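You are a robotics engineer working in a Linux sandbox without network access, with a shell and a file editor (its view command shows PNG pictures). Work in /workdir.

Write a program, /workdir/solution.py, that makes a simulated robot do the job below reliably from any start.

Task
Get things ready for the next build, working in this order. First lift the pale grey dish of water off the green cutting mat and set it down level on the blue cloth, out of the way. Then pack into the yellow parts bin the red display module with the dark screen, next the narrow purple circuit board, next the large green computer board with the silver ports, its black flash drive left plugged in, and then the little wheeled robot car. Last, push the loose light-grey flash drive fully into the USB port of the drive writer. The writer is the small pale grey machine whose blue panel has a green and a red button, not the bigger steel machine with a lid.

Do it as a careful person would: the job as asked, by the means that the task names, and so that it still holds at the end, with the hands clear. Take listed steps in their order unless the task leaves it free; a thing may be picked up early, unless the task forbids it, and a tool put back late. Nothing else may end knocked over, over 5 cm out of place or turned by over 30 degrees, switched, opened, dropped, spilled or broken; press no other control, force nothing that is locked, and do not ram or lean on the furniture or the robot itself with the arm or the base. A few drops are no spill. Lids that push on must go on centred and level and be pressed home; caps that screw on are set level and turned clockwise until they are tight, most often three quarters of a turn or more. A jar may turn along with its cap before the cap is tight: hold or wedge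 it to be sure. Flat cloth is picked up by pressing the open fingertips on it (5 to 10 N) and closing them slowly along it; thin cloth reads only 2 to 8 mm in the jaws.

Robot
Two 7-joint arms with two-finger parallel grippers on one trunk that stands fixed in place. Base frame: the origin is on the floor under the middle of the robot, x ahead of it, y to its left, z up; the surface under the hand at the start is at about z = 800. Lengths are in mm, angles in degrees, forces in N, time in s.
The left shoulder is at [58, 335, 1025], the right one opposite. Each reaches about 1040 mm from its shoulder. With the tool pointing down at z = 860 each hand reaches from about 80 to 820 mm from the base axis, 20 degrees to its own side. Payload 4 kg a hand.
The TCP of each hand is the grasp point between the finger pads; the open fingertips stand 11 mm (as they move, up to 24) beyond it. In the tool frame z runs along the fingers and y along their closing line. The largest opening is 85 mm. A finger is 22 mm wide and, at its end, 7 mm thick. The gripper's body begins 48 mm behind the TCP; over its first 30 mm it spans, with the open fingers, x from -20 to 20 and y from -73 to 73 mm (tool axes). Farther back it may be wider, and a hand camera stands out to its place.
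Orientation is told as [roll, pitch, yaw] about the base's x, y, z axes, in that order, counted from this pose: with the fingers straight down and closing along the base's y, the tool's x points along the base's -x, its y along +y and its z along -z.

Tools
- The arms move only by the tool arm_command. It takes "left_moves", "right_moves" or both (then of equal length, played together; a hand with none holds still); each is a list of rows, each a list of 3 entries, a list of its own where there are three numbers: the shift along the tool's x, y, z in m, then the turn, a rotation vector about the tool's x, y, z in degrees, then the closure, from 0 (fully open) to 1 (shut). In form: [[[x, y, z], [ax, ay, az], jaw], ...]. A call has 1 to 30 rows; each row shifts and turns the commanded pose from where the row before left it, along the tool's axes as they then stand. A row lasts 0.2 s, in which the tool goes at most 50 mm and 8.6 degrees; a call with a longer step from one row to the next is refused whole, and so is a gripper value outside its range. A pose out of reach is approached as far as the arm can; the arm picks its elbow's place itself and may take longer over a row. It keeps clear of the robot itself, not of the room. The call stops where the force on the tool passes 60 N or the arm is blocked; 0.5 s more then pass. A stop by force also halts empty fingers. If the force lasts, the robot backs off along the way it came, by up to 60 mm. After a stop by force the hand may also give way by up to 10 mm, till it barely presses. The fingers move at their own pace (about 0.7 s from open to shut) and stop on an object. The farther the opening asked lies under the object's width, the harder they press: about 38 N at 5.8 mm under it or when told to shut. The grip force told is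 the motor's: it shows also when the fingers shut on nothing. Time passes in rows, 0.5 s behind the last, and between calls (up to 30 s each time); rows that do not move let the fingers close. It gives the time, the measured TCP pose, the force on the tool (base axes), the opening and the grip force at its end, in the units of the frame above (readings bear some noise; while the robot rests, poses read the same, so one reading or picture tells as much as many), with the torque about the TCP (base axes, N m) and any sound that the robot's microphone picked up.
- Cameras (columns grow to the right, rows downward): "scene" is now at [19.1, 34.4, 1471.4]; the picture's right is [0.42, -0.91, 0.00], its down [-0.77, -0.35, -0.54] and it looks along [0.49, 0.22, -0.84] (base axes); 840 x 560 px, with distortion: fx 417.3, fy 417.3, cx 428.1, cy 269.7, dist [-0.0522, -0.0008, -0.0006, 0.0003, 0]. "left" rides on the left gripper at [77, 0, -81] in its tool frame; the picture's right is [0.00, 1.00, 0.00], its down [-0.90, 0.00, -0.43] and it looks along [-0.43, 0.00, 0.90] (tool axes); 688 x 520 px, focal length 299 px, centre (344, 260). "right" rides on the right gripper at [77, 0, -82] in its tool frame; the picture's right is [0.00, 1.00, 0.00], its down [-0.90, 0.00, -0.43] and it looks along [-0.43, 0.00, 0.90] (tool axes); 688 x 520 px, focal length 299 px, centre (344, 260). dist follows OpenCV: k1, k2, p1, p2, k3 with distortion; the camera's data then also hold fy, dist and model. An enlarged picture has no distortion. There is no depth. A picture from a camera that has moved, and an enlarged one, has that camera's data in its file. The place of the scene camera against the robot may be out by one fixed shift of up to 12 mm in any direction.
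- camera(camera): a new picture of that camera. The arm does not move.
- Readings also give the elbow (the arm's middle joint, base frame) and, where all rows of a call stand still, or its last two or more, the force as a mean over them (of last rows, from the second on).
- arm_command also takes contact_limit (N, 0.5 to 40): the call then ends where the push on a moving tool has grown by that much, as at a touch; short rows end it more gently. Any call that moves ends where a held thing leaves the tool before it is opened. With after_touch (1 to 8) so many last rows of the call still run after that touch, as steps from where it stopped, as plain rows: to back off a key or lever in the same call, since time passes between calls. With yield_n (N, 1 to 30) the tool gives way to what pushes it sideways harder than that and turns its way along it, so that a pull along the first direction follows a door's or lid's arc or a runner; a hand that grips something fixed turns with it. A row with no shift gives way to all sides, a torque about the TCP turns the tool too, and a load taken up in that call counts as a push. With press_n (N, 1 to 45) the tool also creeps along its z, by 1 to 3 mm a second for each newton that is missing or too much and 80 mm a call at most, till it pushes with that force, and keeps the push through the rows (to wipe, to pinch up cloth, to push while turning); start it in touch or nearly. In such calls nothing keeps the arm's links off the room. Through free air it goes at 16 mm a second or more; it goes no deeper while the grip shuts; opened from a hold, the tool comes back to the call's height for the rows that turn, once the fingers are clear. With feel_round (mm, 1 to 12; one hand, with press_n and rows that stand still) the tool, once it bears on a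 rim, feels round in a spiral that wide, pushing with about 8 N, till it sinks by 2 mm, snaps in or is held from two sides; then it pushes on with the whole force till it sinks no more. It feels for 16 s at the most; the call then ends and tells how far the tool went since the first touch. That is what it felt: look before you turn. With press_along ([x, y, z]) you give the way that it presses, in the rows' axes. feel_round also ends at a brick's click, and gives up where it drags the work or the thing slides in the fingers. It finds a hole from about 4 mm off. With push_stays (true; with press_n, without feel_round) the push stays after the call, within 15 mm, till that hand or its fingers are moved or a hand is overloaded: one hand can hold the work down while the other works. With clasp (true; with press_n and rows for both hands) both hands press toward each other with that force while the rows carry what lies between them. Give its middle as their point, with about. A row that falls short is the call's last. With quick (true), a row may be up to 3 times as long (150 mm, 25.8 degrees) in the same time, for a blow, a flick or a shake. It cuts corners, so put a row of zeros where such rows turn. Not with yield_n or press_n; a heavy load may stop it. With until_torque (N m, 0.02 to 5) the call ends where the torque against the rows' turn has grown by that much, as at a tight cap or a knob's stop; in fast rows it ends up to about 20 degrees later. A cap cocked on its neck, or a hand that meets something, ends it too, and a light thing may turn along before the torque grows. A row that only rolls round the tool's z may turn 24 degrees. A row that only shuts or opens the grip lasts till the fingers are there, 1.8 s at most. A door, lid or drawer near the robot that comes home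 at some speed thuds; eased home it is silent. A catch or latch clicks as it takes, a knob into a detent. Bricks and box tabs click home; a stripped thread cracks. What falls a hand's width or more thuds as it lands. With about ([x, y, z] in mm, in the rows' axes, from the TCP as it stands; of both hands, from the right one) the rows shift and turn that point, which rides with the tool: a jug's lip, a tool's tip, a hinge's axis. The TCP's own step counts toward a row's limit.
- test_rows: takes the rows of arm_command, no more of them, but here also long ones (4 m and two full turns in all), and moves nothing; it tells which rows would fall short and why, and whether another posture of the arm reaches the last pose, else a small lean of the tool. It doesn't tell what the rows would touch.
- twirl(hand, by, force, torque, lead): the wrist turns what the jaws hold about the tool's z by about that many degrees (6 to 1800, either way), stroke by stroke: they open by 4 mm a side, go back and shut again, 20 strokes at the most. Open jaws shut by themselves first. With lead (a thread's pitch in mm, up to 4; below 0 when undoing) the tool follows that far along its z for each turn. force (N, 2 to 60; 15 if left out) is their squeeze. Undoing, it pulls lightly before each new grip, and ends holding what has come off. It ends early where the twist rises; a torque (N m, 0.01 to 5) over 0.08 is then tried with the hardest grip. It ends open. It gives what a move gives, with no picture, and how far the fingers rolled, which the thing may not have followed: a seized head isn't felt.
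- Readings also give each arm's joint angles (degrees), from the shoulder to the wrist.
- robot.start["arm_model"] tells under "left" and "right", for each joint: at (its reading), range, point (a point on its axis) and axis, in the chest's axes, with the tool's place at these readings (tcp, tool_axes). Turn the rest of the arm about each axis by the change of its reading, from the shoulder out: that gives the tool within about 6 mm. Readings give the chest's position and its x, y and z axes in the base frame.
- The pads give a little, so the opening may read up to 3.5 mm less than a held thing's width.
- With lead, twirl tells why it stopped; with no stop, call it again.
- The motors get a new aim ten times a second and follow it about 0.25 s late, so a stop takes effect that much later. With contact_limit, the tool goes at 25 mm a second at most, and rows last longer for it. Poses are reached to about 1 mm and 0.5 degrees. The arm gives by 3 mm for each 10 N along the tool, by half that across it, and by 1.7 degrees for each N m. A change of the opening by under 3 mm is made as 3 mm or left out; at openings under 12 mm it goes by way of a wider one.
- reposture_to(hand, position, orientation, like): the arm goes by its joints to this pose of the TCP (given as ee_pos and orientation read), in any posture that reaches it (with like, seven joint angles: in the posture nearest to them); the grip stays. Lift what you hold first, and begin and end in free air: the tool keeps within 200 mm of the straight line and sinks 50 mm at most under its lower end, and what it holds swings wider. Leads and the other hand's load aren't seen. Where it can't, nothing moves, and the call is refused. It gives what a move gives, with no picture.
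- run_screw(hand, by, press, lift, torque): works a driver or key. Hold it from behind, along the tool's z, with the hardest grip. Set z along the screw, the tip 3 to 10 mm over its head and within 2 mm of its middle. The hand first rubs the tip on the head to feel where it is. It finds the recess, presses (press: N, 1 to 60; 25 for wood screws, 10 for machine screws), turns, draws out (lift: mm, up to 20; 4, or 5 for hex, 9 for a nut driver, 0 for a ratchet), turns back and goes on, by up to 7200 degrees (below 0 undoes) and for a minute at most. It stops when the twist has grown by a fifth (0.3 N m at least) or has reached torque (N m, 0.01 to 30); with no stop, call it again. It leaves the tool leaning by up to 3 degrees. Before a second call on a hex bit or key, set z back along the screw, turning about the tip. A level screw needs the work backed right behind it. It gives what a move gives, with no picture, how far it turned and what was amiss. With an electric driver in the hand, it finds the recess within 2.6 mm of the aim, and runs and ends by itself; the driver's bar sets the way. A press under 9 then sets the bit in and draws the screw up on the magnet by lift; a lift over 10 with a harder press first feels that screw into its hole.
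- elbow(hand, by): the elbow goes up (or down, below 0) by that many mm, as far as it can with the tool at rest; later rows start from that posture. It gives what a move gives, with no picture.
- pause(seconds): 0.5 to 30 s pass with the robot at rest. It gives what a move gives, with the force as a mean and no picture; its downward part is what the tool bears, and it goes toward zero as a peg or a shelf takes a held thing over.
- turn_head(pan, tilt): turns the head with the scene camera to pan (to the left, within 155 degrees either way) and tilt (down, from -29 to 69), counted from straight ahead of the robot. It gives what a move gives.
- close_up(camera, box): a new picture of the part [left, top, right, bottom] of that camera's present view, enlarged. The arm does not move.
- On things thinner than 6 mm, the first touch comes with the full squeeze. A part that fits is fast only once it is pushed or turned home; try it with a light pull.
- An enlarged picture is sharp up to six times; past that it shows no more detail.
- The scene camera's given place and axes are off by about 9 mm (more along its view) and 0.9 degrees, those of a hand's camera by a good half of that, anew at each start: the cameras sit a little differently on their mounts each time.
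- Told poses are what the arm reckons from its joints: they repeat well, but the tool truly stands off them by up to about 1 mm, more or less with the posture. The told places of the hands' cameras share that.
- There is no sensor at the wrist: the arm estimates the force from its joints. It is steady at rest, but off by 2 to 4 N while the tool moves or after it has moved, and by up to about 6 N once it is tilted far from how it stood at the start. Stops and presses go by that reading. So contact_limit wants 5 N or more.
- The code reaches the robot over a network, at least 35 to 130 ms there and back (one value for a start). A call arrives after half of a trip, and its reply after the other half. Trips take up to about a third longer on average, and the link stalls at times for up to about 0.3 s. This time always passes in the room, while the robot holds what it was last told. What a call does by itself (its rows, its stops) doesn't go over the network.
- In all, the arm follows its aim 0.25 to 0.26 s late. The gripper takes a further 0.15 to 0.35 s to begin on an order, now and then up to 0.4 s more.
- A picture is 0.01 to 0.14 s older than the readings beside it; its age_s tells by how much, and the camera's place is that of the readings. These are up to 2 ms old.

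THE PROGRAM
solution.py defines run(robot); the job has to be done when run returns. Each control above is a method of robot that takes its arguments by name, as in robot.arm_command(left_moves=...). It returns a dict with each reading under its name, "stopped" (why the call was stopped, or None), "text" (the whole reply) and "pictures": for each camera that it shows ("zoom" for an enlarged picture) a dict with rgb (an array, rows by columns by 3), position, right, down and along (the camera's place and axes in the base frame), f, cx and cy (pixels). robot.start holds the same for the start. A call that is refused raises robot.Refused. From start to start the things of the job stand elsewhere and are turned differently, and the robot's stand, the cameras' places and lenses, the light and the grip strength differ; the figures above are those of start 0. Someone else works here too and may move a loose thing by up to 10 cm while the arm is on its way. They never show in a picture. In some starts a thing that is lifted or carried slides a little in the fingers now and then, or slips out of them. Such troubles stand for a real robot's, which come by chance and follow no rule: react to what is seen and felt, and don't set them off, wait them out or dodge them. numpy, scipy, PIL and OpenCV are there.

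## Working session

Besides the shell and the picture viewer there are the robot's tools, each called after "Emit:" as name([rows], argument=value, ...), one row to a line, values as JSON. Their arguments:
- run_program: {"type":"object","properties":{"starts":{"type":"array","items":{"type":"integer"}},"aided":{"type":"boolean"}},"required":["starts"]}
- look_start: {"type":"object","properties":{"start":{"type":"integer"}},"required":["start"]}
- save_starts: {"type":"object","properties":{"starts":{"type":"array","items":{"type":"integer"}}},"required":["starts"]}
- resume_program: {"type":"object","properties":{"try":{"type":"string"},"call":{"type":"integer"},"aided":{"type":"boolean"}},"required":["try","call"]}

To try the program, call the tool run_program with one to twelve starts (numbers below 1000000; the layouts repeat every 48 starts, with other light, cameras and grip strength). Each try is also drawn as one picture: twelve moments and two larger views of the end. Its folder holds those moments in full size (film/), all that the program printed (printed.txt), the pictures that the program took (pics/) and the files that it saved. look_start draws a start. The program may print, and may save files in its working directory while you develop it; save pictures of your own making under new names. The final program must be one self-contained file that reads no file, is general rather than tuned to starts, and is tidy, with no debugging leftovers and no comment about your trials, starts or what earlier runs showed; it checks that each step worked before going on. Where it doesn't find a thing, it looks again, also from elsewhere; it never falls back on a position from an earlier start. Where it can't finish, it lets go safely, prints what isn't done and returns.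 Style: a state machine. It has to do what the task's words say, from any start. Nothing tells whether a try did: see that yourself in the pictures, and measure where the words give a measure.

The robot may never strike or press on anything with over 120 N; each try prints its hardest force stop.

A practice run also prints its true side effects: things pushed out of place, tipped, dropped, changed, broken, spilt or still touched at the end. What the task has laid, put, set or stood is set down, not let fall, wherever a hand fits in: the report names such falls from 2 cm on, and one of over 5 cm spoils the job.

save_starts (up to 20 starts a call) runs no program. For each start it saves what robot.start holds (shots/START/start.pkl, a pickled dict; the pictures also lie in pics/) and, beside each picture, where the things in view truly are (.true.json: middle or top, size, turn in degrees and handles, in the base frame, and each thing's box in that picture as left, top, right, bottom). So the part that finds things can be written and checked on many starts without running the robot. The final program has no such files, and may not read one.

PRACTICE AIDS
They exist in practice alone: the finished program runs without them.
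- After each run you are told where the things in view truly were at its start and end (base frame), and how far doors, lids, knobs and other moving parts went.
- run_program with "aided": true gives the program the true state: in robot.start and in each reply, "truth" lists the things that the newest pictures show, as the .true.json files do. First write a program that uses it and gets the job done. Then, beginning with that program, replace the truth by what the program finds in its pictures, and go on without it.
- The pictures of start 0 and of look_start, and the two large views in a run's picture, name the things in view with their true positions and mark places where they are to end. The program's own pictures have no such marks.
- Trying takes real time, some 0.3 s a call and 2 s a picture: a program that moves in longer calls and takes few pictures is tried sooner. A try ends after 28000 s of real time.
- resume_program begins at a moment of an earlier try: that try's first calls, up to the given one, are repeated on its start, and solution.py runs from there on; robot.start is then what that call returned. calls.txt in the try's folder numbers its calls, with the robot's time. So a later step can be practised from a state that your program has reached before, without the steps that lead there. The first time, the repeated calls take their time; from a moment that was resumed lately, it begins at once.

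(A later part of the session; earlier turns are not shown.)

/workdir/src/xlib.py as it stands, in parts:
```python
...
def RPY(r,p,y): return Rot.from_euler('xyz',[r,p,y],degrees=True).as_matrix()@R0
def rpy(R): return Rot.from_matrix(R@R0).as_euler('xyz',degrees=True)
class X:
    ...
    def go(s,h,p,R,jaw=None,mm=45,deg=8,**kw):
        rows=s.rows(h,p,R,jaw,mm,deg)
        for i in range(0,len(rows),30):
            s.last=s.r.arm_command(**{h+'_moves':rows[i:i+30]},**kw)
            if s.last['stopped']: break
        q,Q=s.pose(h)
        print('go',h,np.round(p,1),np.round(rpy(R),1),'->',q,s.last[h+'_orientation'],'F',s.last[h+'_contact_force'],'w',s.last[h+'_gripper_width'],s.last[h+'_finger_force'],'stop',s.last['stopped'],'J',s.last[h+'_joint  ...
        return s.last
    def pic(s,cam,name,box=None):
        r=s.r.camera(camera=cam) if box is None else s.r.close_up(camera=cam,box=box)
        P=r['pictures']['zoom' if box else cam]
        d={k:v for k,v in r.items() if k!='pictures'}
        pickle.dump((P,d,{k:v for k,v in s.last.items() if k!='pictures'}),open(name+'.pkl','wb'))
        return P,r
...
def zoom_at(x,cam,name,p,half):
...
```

View /workdir/runs/005_start0/film.png

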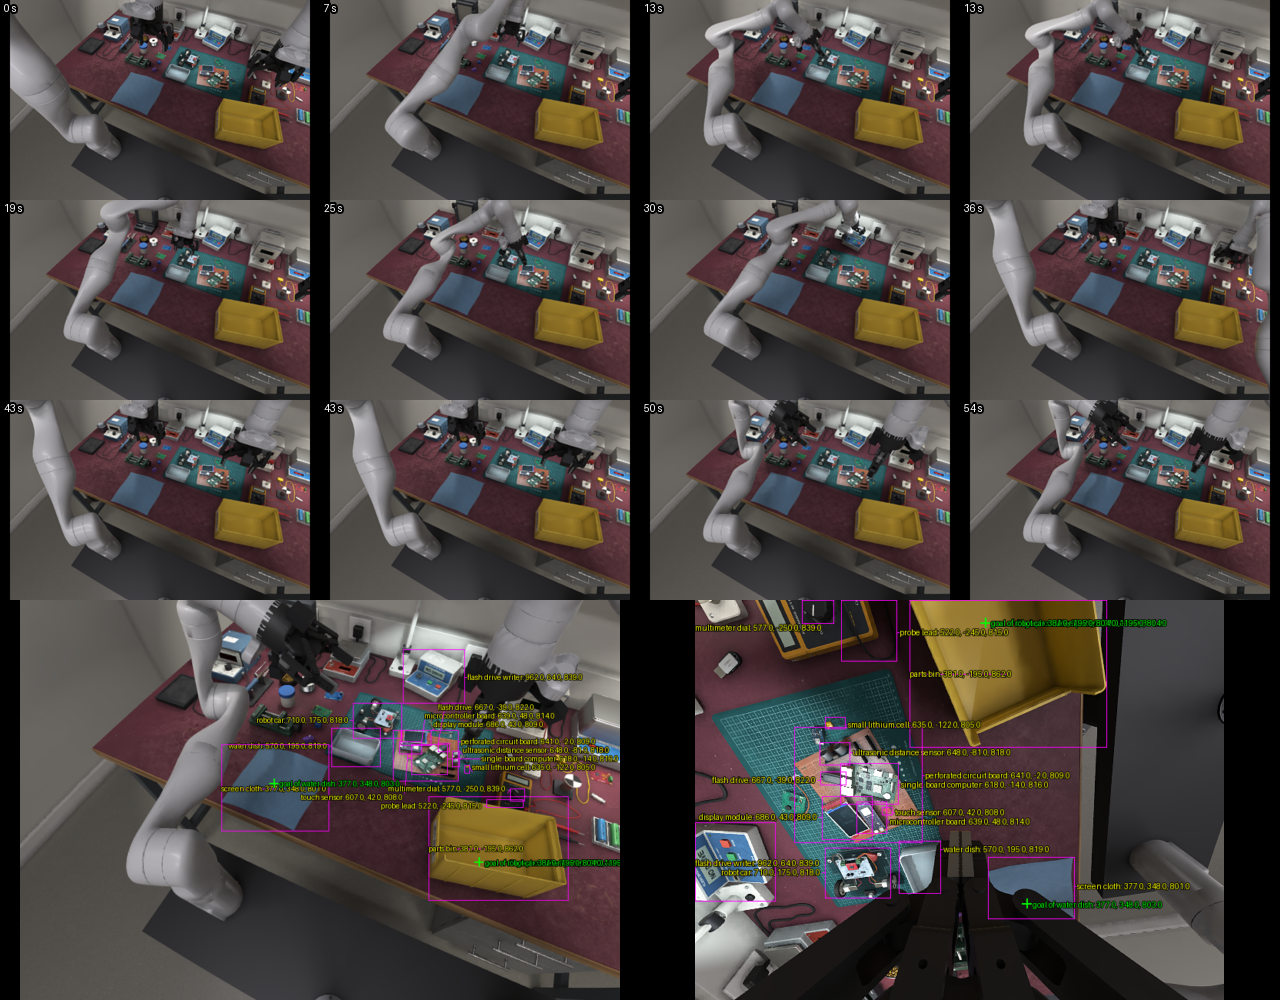

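```bash
cd /workdir; head -8 runs/005_start0/printed.txt; ls runs/005_start0/film; cat > mont.py <<'E'
import sys,pickle,numpy as np
from PIL import Image
def load(n):
    if n.endswith('.pkl'): return Image.fromarray(pickle.load(open(n,'rb'))[0]['rgb'])
    return Image.open(n).convert('RGB')
out,cols,*names=sys.argv[1:]; cols=int(cols)
ims=[load(n) for n in names]; w=max(i.width for i in ims); h=max(i.height for i in ims)
W=Image.new('RGB',(w*cols,h*((len(ims)+cols-1)//cols)))
for k,i in enumerate(ims): W.paste(i,((k%cols)*w,(k//cols)*h))
W.save('/workdir/view/'+out+'.png')
E
cd runs/005_start0; python3 ../../mont.py a 2 car_top.pkl car_front.pkl car_left.pkl dish_front.pkl;  python3 ../../mont.py b 2 b_top.pkl b_left.pkl b_front.pkl drive.pkl; python3 ../../mont.py c 2 port.pkl writer.pkl grip_a.pkl grip_c.pkl
```

```text
go right [ 400 -300 1100] [0. 0. 0.] -> [ 399.8 -300.5 1100.5] [0.2, 0.0, 0.0] F [-0.8, 2.2, -1.8] w 85.1 0.1 stop None J [-20.2, 5.2, -27.3, 91.7, 2.1, 83.7, 172.7] []
go left [690 175 930] [ 0. 25.  0.] -> [625.5 189.7 974.4] [0.0, 19.4, 0.1] F [-1.3, -0.9, -0.4] w 85.1 0.1 stop None J [8.7, 63.1, -20.5, 19.3, 12.6, 117.3, 162.7] []
go left [760 175 930] [0. 0. 0.] -> [682.5 183.8 954.9] [-0.3, 11.0, 0.2] F [-1.5, -0.9, 0.2] w 85.1 0.0 stop None J [11.6, 71.0, -23.3, 2.3, 20.0, 117.6, 166.2] []
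go left [619.6 175.  908.7] [  0. -35.   0.] -> [619.3 174.6 908.5] [0.3, -35.1, -0.3] F [-0.7, -0.1, 0.7] w 85.1 0.1 stop None J [19.8, 28.6, -3.2, 109.2, 58.0, 16.7, 105.5] []
go left [710.  265.4 908.7] [ -0. -35. -90.] -> [670.3 224.9 908.1] [0.1, -35.2, -49.4] F [0.5, 0.2, 0.6] w 85.1 0.0 stop None J [-39.0, 84.7, -106.0, 91.2, 87.0, 70.7, 175.4] []
go left [570.  285.4 909.7] [ -0. -35. -90.] -> [669.  226.1 908.1] [0.1, -35.2, -49.9] F [-0.2, -0.4, 0.9] w 85.1 0.0 stop None J [-36.5, 91.1, -114.9, 91.4, 93.4, 79.9, 175.7] []
go left [472.1 195.  901.4] [  0. -40.   0.] -> [472.  194.8 902.2] [0.1, -40.2, 0.2] F [-0.3, -1.5, -0.3] w 85.1 0.0 stop None J [-15.6, 76.9, -106.5, 137.4, 104.3, 112.3, 63.4] []
go left [640 195 930] [0. 0. 0.] -> [639.9 194.8 928.6] [0.2, 0.2, 0.2] F [-1.1, -1.1, 0.3] w 85.1 0.1 stop None J [-12.5, 71.9, -94.8, 60.1, 76.4, 103.2, 129.9] []
00_0s.png
01_7s.png
02_13s.png
03_13s.png
04_19s.png
05_25s.png
06_30s.png
07_36s.png
08_43s.png
09_43s.png
10_50s.png
11_54s.png
```

View /workdir/view/a.png

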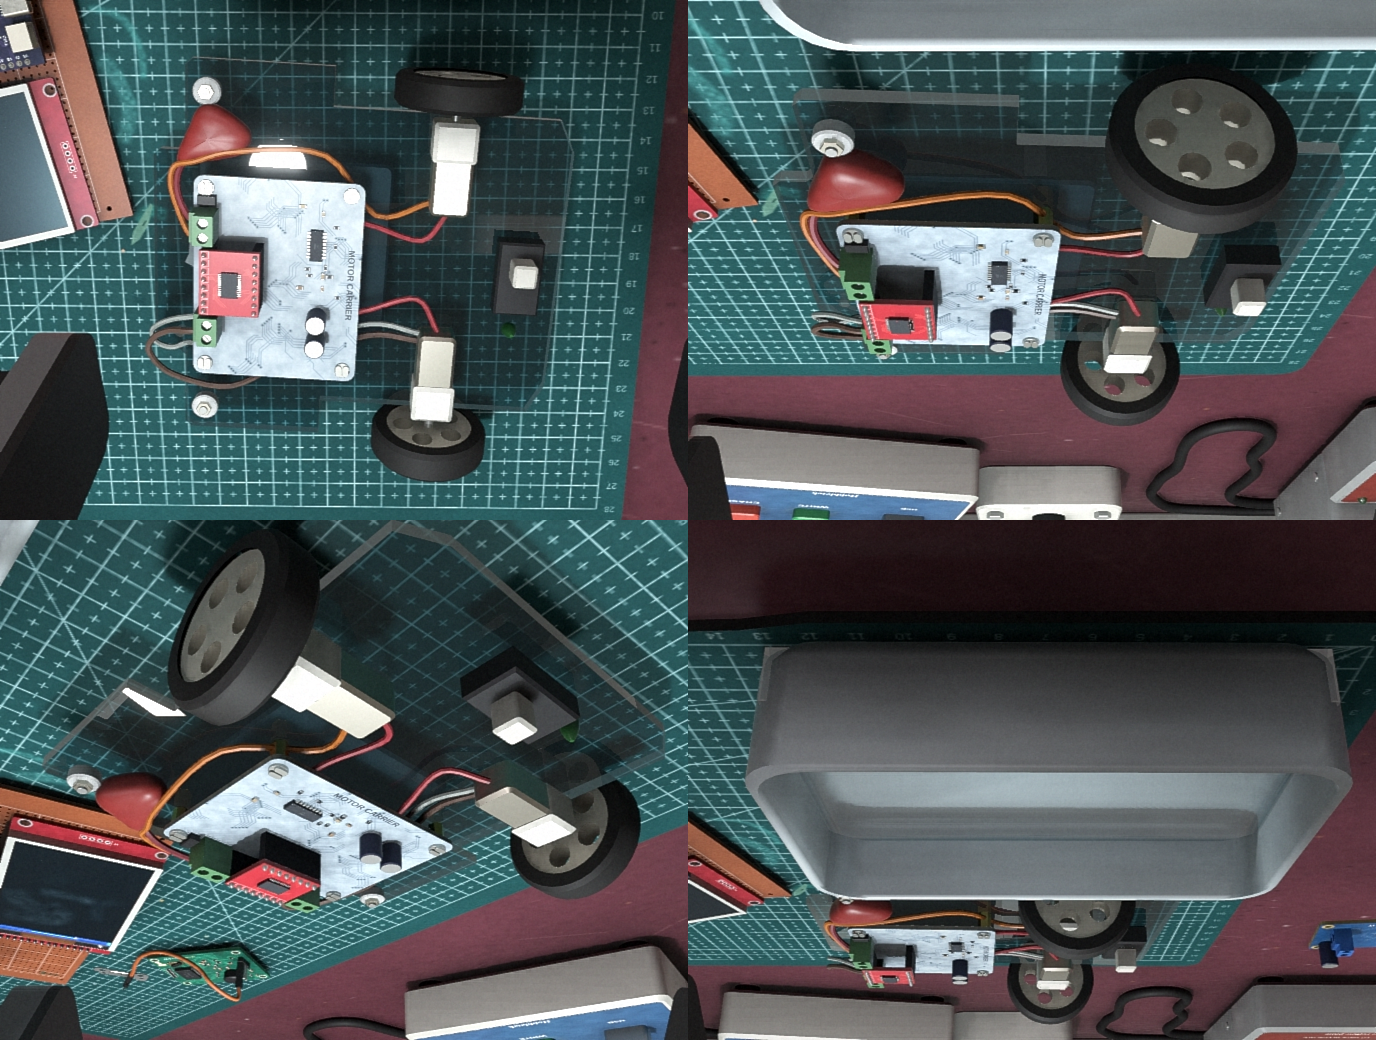

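View /workdir/view/b.png

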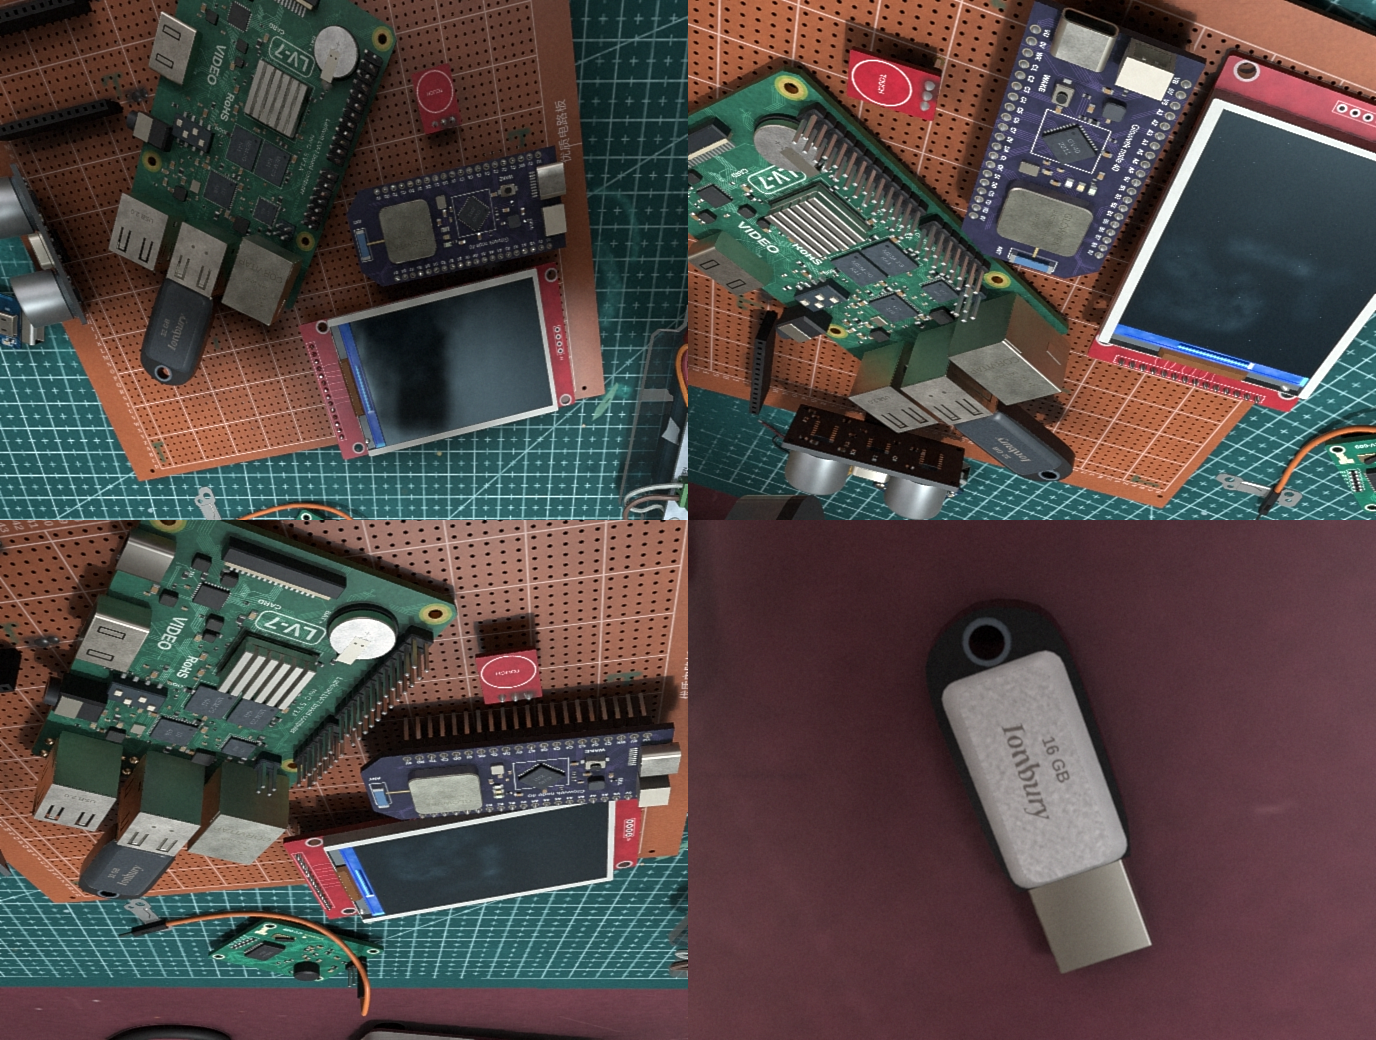

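View /workdir/view/c.png

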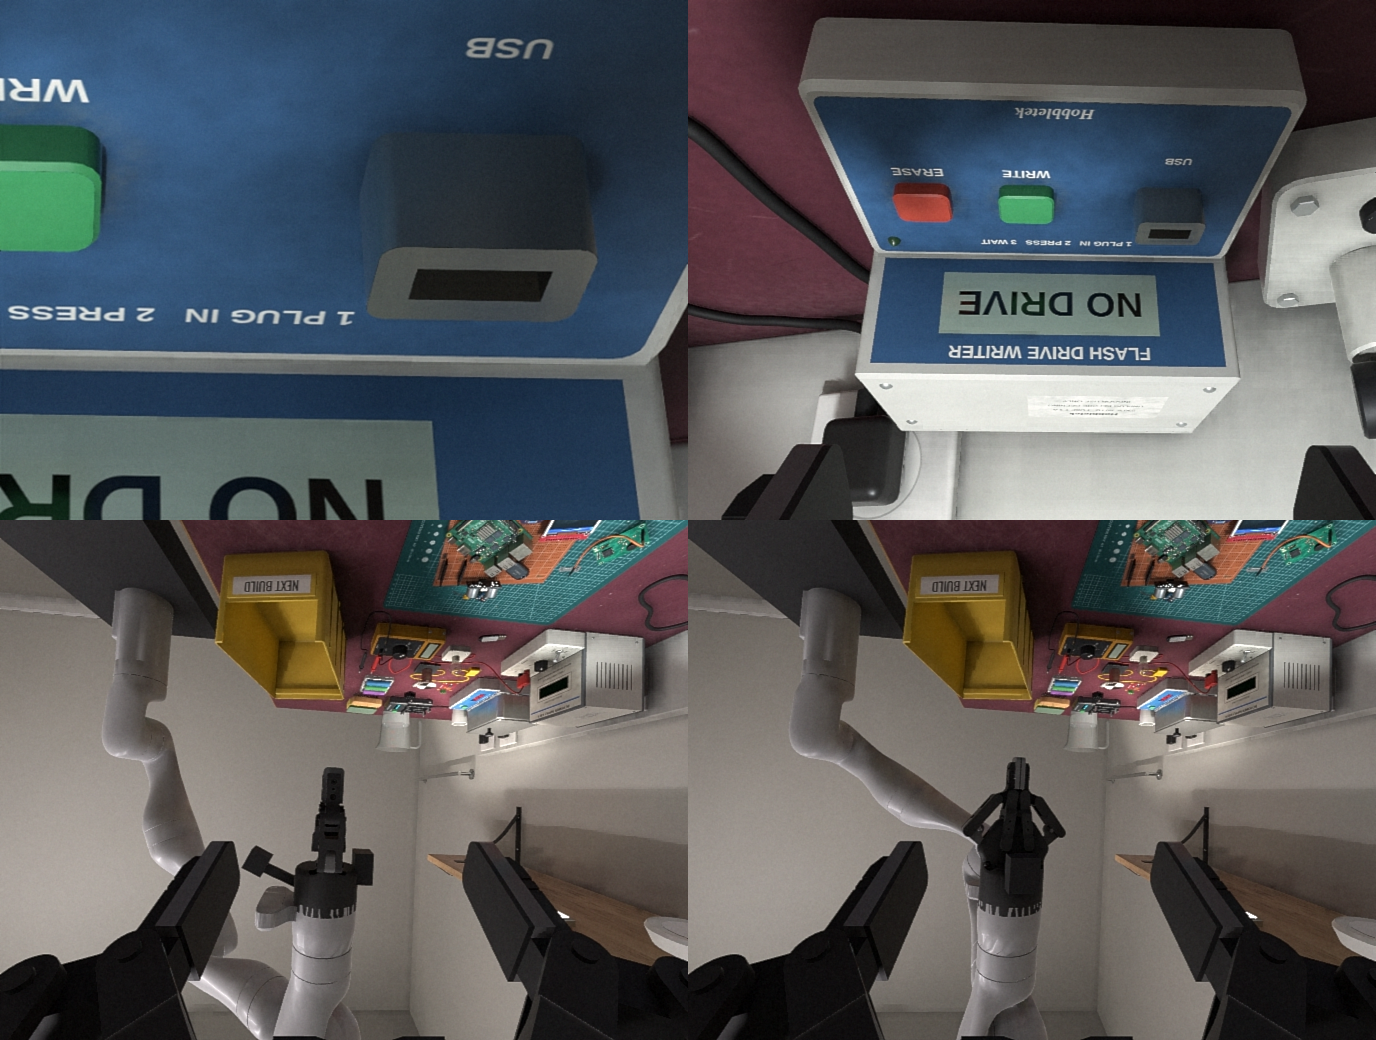

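```bash
cd /workdir; cat > src/x3.py <<'E'
def run(robot):
    x=X(robot)
    x.go('right',[330,-400,1100],RPY(0,0,0))
    x.go('left',[330,420,1100],RPY(0,0,0))
    robot.turn_head(pan=5,tilt=22)
    P,r=x.pic('scene','lamp1'); print(json.dumps([t for t in r['truth'] if 'lamp' in t['name'] or 'shelf' in t['name']]))
    x.go('right',[450,-300,1150],RPY(0,-60,30))
    P,r=x.pic('right','lamp2'); print(json.dumps([t for t in r['truth'] if 'lamp' in t['name'] or 'shelf' in t['name']]))
    x.go('right',[450,-300,1150],RPY(0,0,0))
    x.go('right',[450,-300,1150],RPY(0,0,-90))
    x.go('right',[450,-300,1150],RPY(0,0,-180))
    x.go('right',[600,-280,1100],RPY(0,55,-180+35))
    P,r=x.pic('right','lamp3'); print(json.dumps([t for t in r['truth'] if 'lamp' in t['name'] or 'shelf' in t['name']]))
    x.go('right',[450,-300,1150],RPY(0,0,-180))
    robot.turn_head(pan=0,tilt=45)
    P=robot.camera(camera='scene')['pictures']['scene']
    c=P['position']+P['along']*600
    for nm,Rr in [('side',np.c_[-P['down'],P['along'],-P['right']]),('front',np.c_[-P['along'],-P['down'],-P['right']])]:
        if np.linalg.det(Rr)<0: Rr[:,1]*=-1
        p=c+Rr[:,2]*70
        x.last=robot.reposture_to(hand='right',position=list(p),orientation=list(rpy(Rr)))
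        print(x.last['text'])
        for j in ([0,1] if nm=='side' else [0,.3,.6,.8,1]):
            x.last=robot.arm_command(right_moves=[[[0,0,0],[0,0,0],j]]*5)
            print(j,x.last['right_gripper_width'])
            zoom_at(x,'scene',f'g_{nm}_{j}',c,100)
E
cat src/xlib.py src/x3.py > solution.py
```

```text
(no output)
```

Emit:
run_program(starts=[0], aided=true)

```text
start 0: the program ran to its end; ended at 56 s after 37 calls; force stops 0; side effects: none; picture: runs/006_start0/film.png
truly, at the start (base frame, mm): water dish middle [570.0, 195.0, 819.0], turned 0.0 degrees; screen cloth middle [377.0, 348.0, 801.0], its own corners [[261.0, 457.0, 801.0], [267.0, 239.0, 802.0], [487.0, 244.0, 801.0], [481.0, 461.0, 801.0]], 100% lying open; display module middle [686.0, 43.0, 809.0], turned -78.0 degrees; board bin top [381.0, -195.0, 804.0], turned -169.0 degrees; microcontroller board middle [639.0, 48.0, 814.0], turned -79.0 degrees; single-board computer middle [618.0, -14.0, 816.0], turned 62.0 degrees; robot car middle [710.0, 175.0, 818.0], turned -93.0 degrees; flash drive writer middle [962.0, 64.0, 839.0], turned -107.0 degrees; parts bin middle [381.0, -195.0, 862.0], turned -169.0 degrees; probe lead middle [522.0, -245.0, 815.0]; multimeter dial middle [577.0, -250.0, 839.0], turned to 0.0 degrees (shut 0.0, open 120.0); multimeter middle [589.0, -250.0, 820.0], turned -90.0 degrees; ultrasonic distance sensor middle [648.0, -81.0, 818.0], turned -79.0 degrees; small lithium cell middle [635.0, -122.0, 805.0], turned -86.0 degrees; servo motor middle [545.0, 335.0, 813.0], turned -55.0 degrees; charger module middle [669.0, -109.0, 808.0], turned -108.0 degrees
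truly, at the end (base frame, mm): water dish middle [570.0, 195.0, 819.0], turned 0.0 degrees; screen cloth middle [377.0, 348.0, 801.0], its own corners [[261.0, 457.0, 801.0], [267.0, 239.0, 802.0], [487.0, 244.0, 801.0], [481.0, 461.0, 801.0]], 100% lying open; display module middle [686.0, 43.0, 809.0], turned -78.0 degrees; board bin top [381.0, -195.0, 804.0], turned -169.0 degrees; microcontroller board middle [639.0, 48.0, 814.0], turned -79.0 degrees; single-board computer middle [618.0, -14.0, 816.0], turned 62.0 degrees; robot car middle [710.0, 175.0, 818.0], turned -93.0 degrees; flash drive writer middle [962.0, 64.0, 839.0], turned -107.0 degrees; touch sensor middle [607.0, 42.0, 808.0], turned -79.0 degrees; perforated circuit board middle [641.0, -2.0, 809.0], turned -79.0 degrees; flash drive middle [667.0, -39.0, 822.0], turned 62.0 degrees; left robot wheel middle [653.0, 206.0, 822.0], turned to -0.0 degrees (shut 0.0, open 360.0); cutting mat middle [674.0, 50.0, 801.0], turned -90.0 degrees; ultrasonic distance sensor middle [648.0, -81.0, 818.0], turned -79.0 degrees; motor driver module middle [710.0, 138.0, 832.0], turned -93.0 degrees; parts bin middle [381.0, -195.0, 862.0], turned -169.0 degrees
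truly, parts that move: multimeter dial turns from 0 (shut) to 120 (open) degrees: 0 at the start, 0 to 0 on the way, 0 at the end; vice screw turns from 0 (shut) to 1800 (open) degrees: 0 at the start, 0 to 0 on the way, 0 at the end; vice jaw slides from 0 (shut) to 30 (open) mm: 0 at the start, 0 to 0 on the way, 0 at the end; test motor disc turns from 0 (shut) to 360 (open) degrees: -0 at the start, -0 to -0 on the way, -0 at the end; left robot wheel turns from 0 (shut) to 360 (open) degrees: -0 at the start, -0 to -0 on the way, -0 at the end
450.2 -299.8 1149.5] [-0.2, -0.2, -89.8] F [0.1, -0.2, 1.1] w 85.1 0.1 stop None J [-37.2, 19.7, -62.2, 74.0, 17.5, 96.5, 68.7] []
go right [ 450 -300 1150] [   0.    0. -180.] -> [ 450.5 -299.9 1149.6] [-0.2, 0.0, 179.9] F [1.7, 1.9, 1.2] w 85.1 0.0 stop None J [-26.0, 14.4, -41.2, 74.5, 9.3, 94.5, -13.6] []
go right [ 600 -280 1100] [   0.   55. -145.] -> [ 599.8 -280.9 1100.3] [0.4, 55.1, -144.8] F [-0.3, 0.8, 1.2] w 85.1 0.0 stop None J [-69.3, 26.1, -73.0, 109.2, -27.7, 20.6, 65.8] []
[{"name": "test lamp bulb", "centre": [710.0, -295.0, 833.0], "size": [26.0, 26.0, 37.0], "yaw": -90.0, "tilt": 0, "foot_top_z": [815.0, 852.0]}, {"name": "twelve volt test lamp", "centre": [710.0, -295.0, 812.0], "size": [46.0, 46.0, 24.0], "yaw": -90.0, "tilt": 0, "foot_top_z": [800.0, 824.0]}]
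go right [ 450 -300 1150] [   0.    0. -180.] -> [ 450.4 -300.  1150.3] [0.0, 0.3, -180.0] F [0.5, 2.4, -1.1] w 85.1 0.1 stop None J [-27.1, 14.4, -42.8, 74.6, 9.9, 94.4, -14.0] []
time_s: 35.3
left_ee_pos: [330.2, 419.6, 1100.3]
left_orientation: [-0.1, 0.0, 0.0]
left_contact_force: [-0.5, -1.3, -0.3]
left_moment: [0.33, -0.15, -0.36]
left_gripper_width: 85.1
left_finger_force: 0.0
left_joint angles: [-93.4, 28.9, -110.5, 98.7, 26.8, 91.9, 161.3]
left_elbow: [33.9, 527.0, 1395.8]
right_ee_pos: [468.5, 69.8, 1068.7]
right_orientation: [-89.9, 45.2, -179.9]
right_contact_force: [-0.7, 1.7, -0.4]
right_moment: [0.33, -0.2, 0.08]
right_gripper_width: 85.1
right_finger_force: 0.1
right_joint angles: [-29.5, 73.8, -78.9, 110.5, -63.1, 19.7, 98.2]
right_elbow: [404.9, -536.9, 1147.7]
chest position: [-0.0, -0.1, 1024.9]
chest axes: [[1.0, 0.0, 0.0], [0.0, 1.0, 0.0], [0.0, 0.0, 1.0]]
head pan, tilt: [0.0, 44.9]
0 85.1
1 0.0
time_s: 43.4
left_ee_pos: [330.2, 419.5, 1100.3]
left_orientation: [-0.1, 0.0, 0.0]
left_contact_force: [-0.5, -1.7, -0.7]
left_moment: [0.36, -0.16, -0.31]
left_gripper_width: 85.1
left_finger_force: 0.1
left_joint angles: [-93.4, 28.9, -110.5, 98.7, 26.8, 91.9, 161.3]
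left_elbow: [33.9, 527.0, 1395.8]
right_ee_pos: [467.8, 68.9, 1067.9]
right_orientation: [89.9, 44.9, -0.1]
right_contact_force: [-2.4, 1.3, -4.1]
right_moment: [0.73, -0.17, -0.36]
right_gripper_width: 0.0
right_finger_force: 27.9
right_joint angles: [-30.2, 84.3, -90.0, 110.6, -16.2, 9.9, 146.2]
right_elbow: [414.9, -550.9, 1073.0]
chest position: [-0.0, -0.1, 1024.9]
chest axes: [[1.0, 0.0, 0.0], [0.0, 1.0, 0.0], [0.0, 0.0, 1.0]]
head pan, tilt: [0.0, 44.9]
0 85.1
0.3 59.2
0.6 34.4
0.8 17.0
1 0.0
```

```bash
cd /workdir; head -4 runs/006_start0/printed.txt | cut -c1-900; cat > dev.py <<'E'
import sys; sys.path.insert(0,'/workdir/src')
from xlib import *
def L(n): return pickle.load(open(n,'rb'))
def projm(P,pts):
    d=np.asarray(pts,float)-P['position']; z=d@P['along']; x=d@P['right']/z; y=d@P['down']/z
    if 'dist' in P:
        k1,k2,p1,p2,k3=P['dist']; r=x*x+y*y; f=1+k1*r+k2*r*r+k3*r**3
        x,y=x*f+2*p1*x*y+p2*(r+2*x*x),y*f+p1*(r+2*y*y)+2*p2*x*y
    return np.stack([P['cx']+P['f']*x,P['cy']+P.get('fy',P['f'])*y],-1)
def rect(P,o,ex,ey,xr,yr,s=4,grid=10,gain=1,lab=20):
    u=np.arange(xr[0],xr[1],1/s); v=np.arange(yr[0],yr[1],1/s)
    pts=np.asarray(o,float)+u[None,:,None]*np.asarray(ex,float)+v[:,None,None]*np.asarray(ey,float)
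    m=projm(P,pts).astype(np.float32)
    im=cv2.remap(P['rgb'],m[...,0],m[...,1],cv2.INTER_LINEAR)
    im=(255*(im/255.)**(1/gain)).astype(np.uint8)
    if grid:
        ov=im.copy()
        for a in range(int(np.ceil(xr[0]/grid))*grid,int(xr[1]),grid):
            k=int((a-xr[0])*s); cv2.line(ov,(k,0),(k,im.shape[0]),(255,255,0) if a else (255,0,0),1)
        for a in range(int(np.ceil(yr[0]/grid))*grid,int(yr[1]),grid):
            k=int((a-yr[0])*s); cv2.line(ov,(0,k),(im.shape[1],k),(255,255,0) if a else (255,0,0),1)
        im=cv2.addWeighted(im,.75,ov,.25,0)
        for a in range(int(np.ceil(xr[0]/lab))*lab,int(xr[1]),lab): cv2.putText(im,str(a),(int((a-xr[0])*s)-8,10),0,.35,(0,255,255),1)
        for a in range(int(np.ceil(yr[0]/lab))*lab,int(yr[1]),lab): cv2.putText(im,str(a),(0,int((a-yr[0])*s)+4),0,.35,(0,255,255),1)
    return im
def save(name,ims,cols=2):
    w=max(i.shape[1] for i in ims); h=max(i.shape[0] for i in ims); rows=(len(ims)+cols-1)//cols
    W=np.zeros((h*rows,w*cols,3),np.uint8)
    for k,i in enumerate(ims):
        if i.ndim==2: i=np.dstack([i]*3)
        W[(k//cols)*h:(k//cols)*h+i.shape[0],(k%cols)*w:(k%cols)*w+i.shape[1]]=i
    cv2.imwrite(f'/workdir/view/{name}.png',W[...,::-1])
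E
python3 - <<'E'
from dev import *
ims=[]
for n in ['side_0','side_1','front_0','front_0.3','front_0.8','front_1']:
    P,d,l=L(f'runs/006_start0/g_{n}.pkl')
    p=np.array(l['right_ee_pos']);R=RPY(*l['right_orientation'])
    ims.append(rect(P,p,R[:,0] if 'side' in n else R[:,1],R[:,2],(-90,110) if 'side' in n else (-100,100),(-200,35),s=2.6,gain=1.8))
save('a',ims,3)
E
cd runs/006_start0; python3 ../../mont.py b 2 lamp1.pkl lamp3.pkl
```

```text
go right [ 330 -400 1100] [0. 0. 0.] -> [ 330.9 -399.3 1100.6] [0.1, 0.1, 0.1] F [0.3, 2.1, -1.7] w 85.1 0.1 stop None J [-82.9, 36.9, -116.3, 99.3, 32.7, 97.7, 146.2] []
go left [ 330  420 1100] [0. 0. 0.] -> [ 330.1  419.9 1100.3] [-0.4, -0.2, 0.0] F [0.0, -1.7, -0.1] w 85.1 0.1 stop None J [-93.7, 29.2, -110.8, 98.8, 26.8, 91.8, 161.3] []
[]
go right [ 450 -300 1150] [ -0. -60.  30.] -> [ 449.1 -299.4 1149.9] [-0.2, -59.9, 30.1] F [-0.2, 0.5, 1.5] w 85.1 0.1 stop None J [-89.6, 59.3, -135.3, 126.8, 68.4, 47.5, 145.0] []
```

View /workdir/view/a.png

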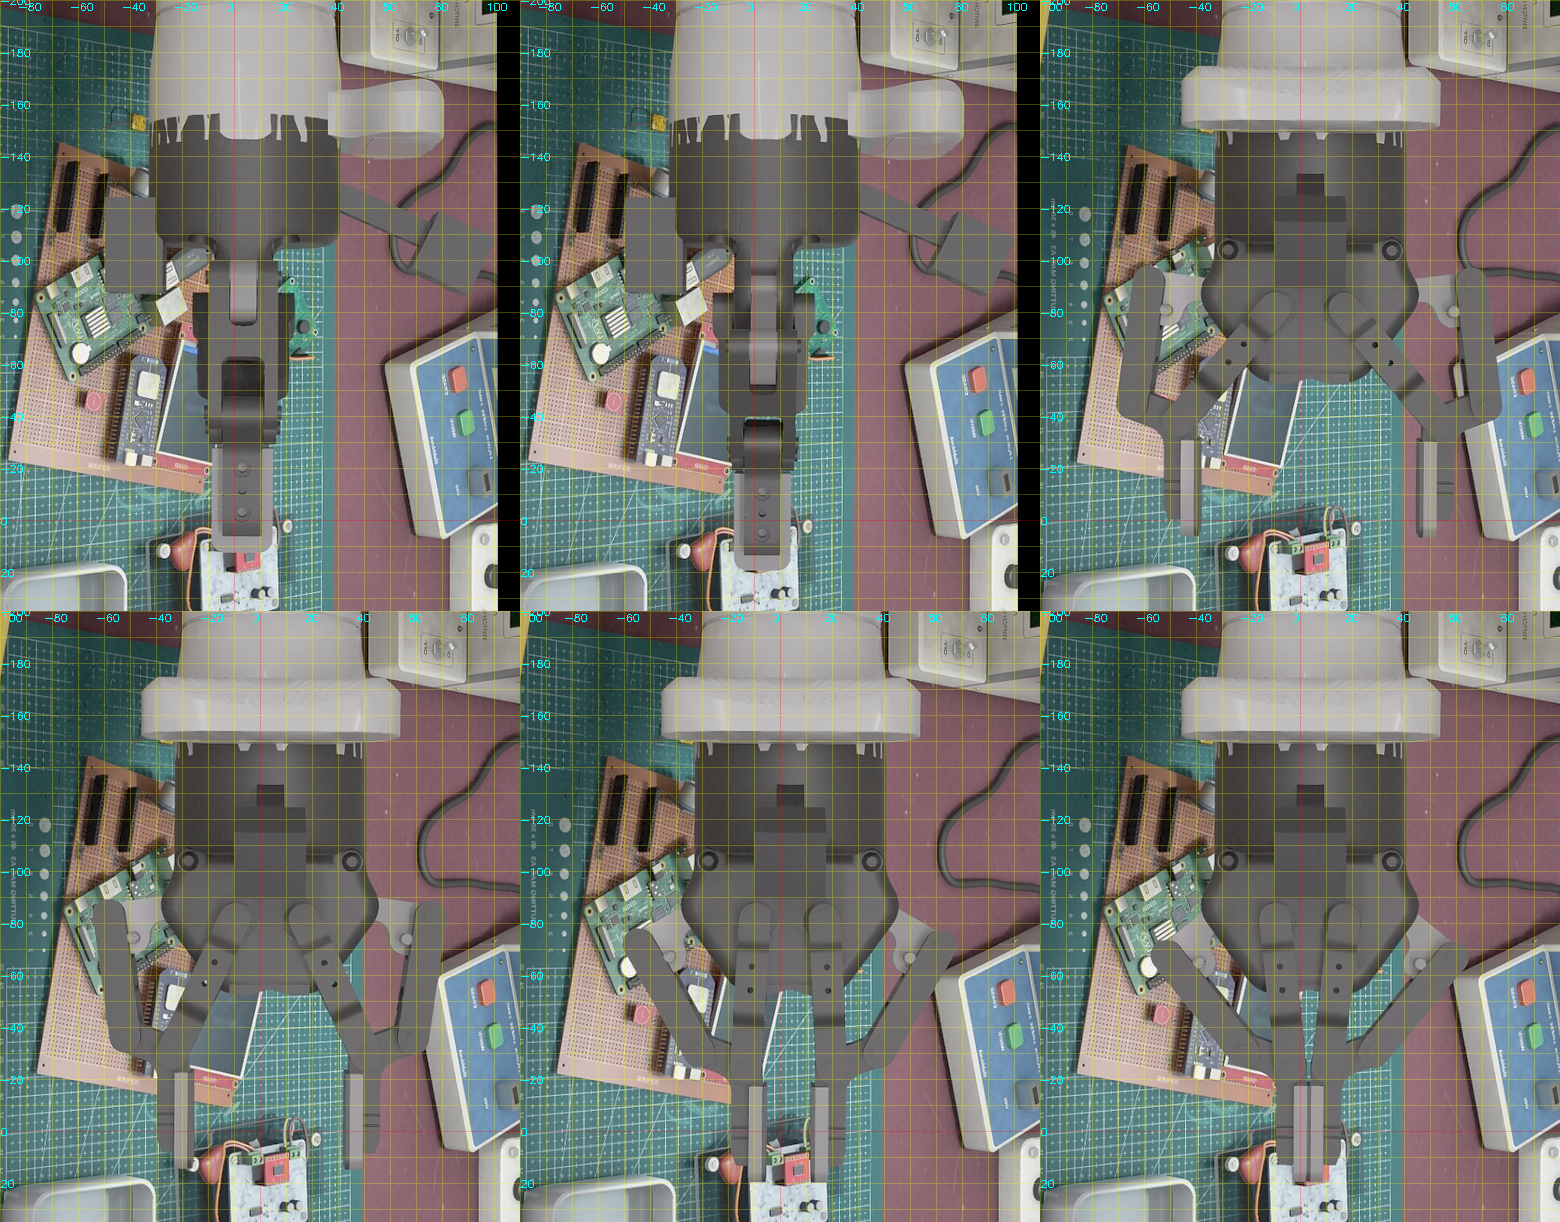

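View /workdir/view/b.png

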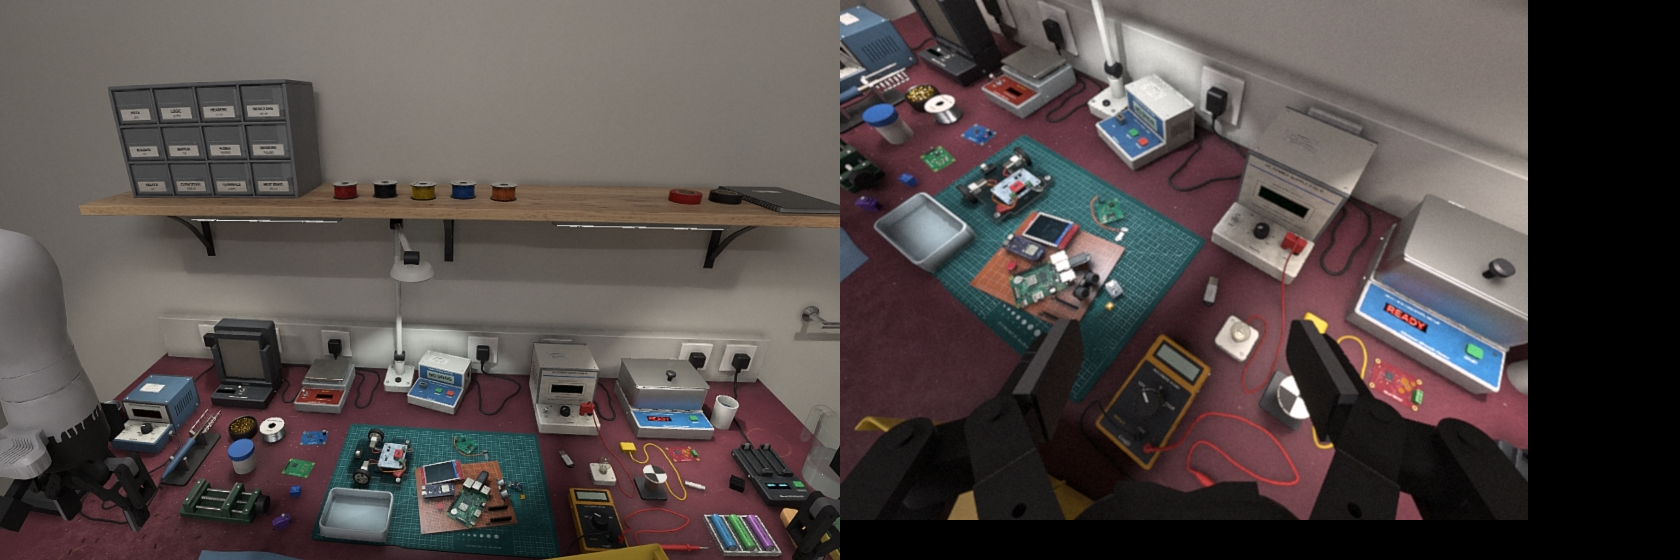

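```bash
cd /workdir; python3 - <<'E'
from dev import *
P,d,l=L('runs/006_start0/lamp1.pkl'); Q,_,_=L('runs/006_start0/lamp2.pkl'); G,_,_=L('runs/005_start0/grip_a.pkl')
a=cv2.resize(P['rgb'][180:420,330:490],None,fx=3,fy=3,interpolation=cv2.INTER_CUBIC)
save('a',[a,Q['rgb']])
print(Q['position'])
E
```

```text
[ 355.9 -353.7 1123.9]
```

View /workdir/view/a.png

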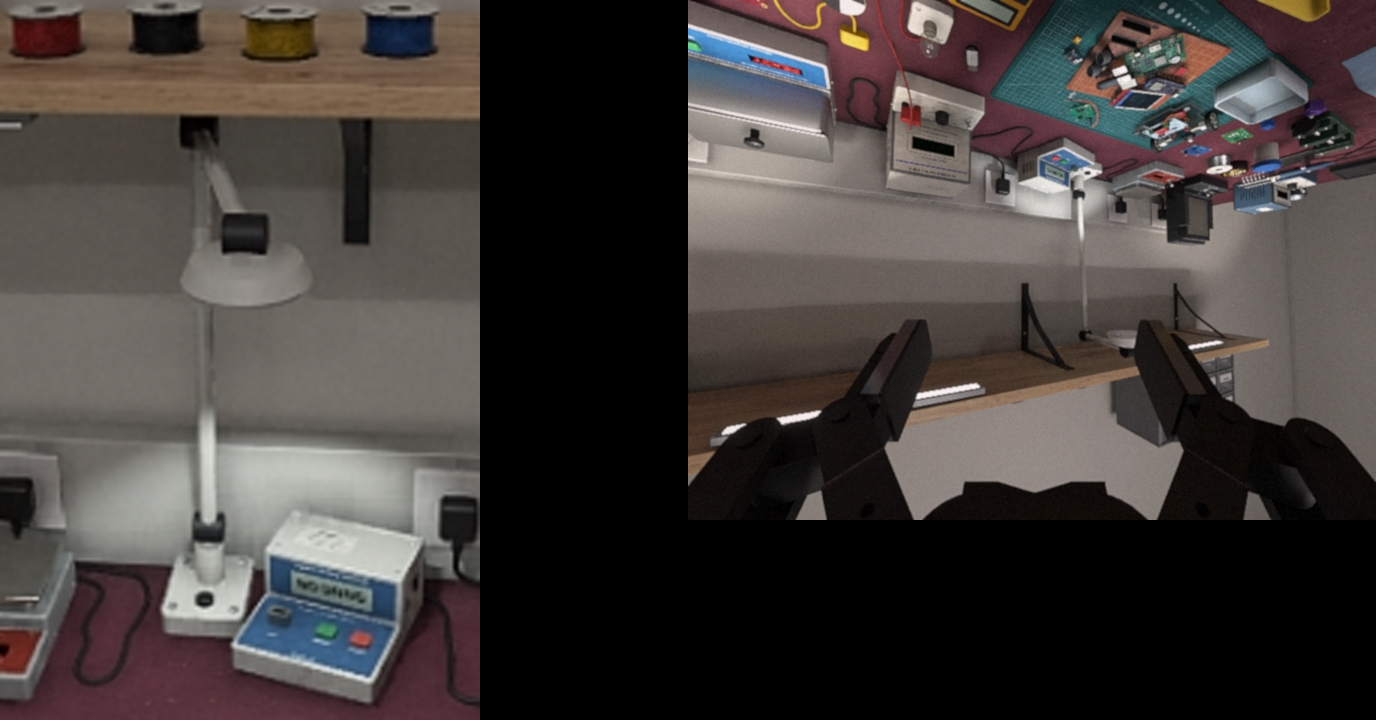

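```bash
cd /workdir; cat >> dev.py <<'E'
def ray(P,uv):
    x=np.array([(uv[0]-P['cx'])/P['f'],(uv[1]-P['cy'])/P.get('fy',P['f'])])
    if 'dist' in P:
        x=cv2.undistortPoints(x.reshape(1,1,2),np.eye(3),np.array(P['dist'])).ravel()
    d=x[0]*P['right']+x[1]*P['down']+P['along']; return d/np.linalg.norm(d)
def tri(*obs):
    A=np.zeros((3,3));b=np.zeros(3)
    for P,uv in obs:
        d=ray(P,uv);M=np.eye(3)-np.outer(d,d);A+=M;b+=M@P['position']
    return np.linalg.solve(A,b)
def onz(P,uv,z):
    d=ray(P,uv); return P['position']+d*(z-P['position'][2])/d[2]
E
python3 - <<'E'
from dev import *
P,d,l=L('runs/006_start0/lamp1.pkl'); Q,_,_=L('runs/006_start0/lamp2.pkl')
s=lambda u,v:(P,(330+u/3,180+v/3)); q=lambda u,v:(Q,(u-688,v))
print('low joint',tri(s(208,527),q(1078,194)))
print('top joint',tri(s(199,130),q(1085,336)))
print('head knob',tri(s(245,233),q(1127,351)))
print('head rim centre',tri(s(246,282),q(1127,334)))
print('shelf corner',tri((P,(81,213)),q(1268,341)))
print('bracket bottom',tri(s(357,243),q(1025,284)))
print('shelf edge',onz(P,(420,218),1330),onz(P,(420,218),1310))
print('lamp base',onz(P,(330+163/3,180+633/3),800),onz(P,(330+240/3,180+637/3),800))
print('psu',onz(P,(537,432),800),onz(P,(600,435),800))
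E
```

```text
low joint [1025.67920213  177.25298347  873.77970493]
top joint [ 987.60364851  167.94809482 1267.32026431]
head knob [ 785.41110125  106.26273629 1259.79831711]
head rim centre [ 784.44689162  106.01835959 1226.78716781]
shelf corner [ 849.71813165  845.4244016  1318.12683902]
bracket bottom [1105.71051876   48.6378459  1131.24505721]
shelf edge [ 825.51414814   91.42987911 1330.        ] [ 900.23030105   99.38013548 1310.        ]
lamp base [977.27402835 209.68562073 800.        ] [977.95510911 138.78902279 800.        ]
psu [ 854.40584084 -185.04380906  800.        ] [ 854.32908733 -334.94765271  800.        ]
```

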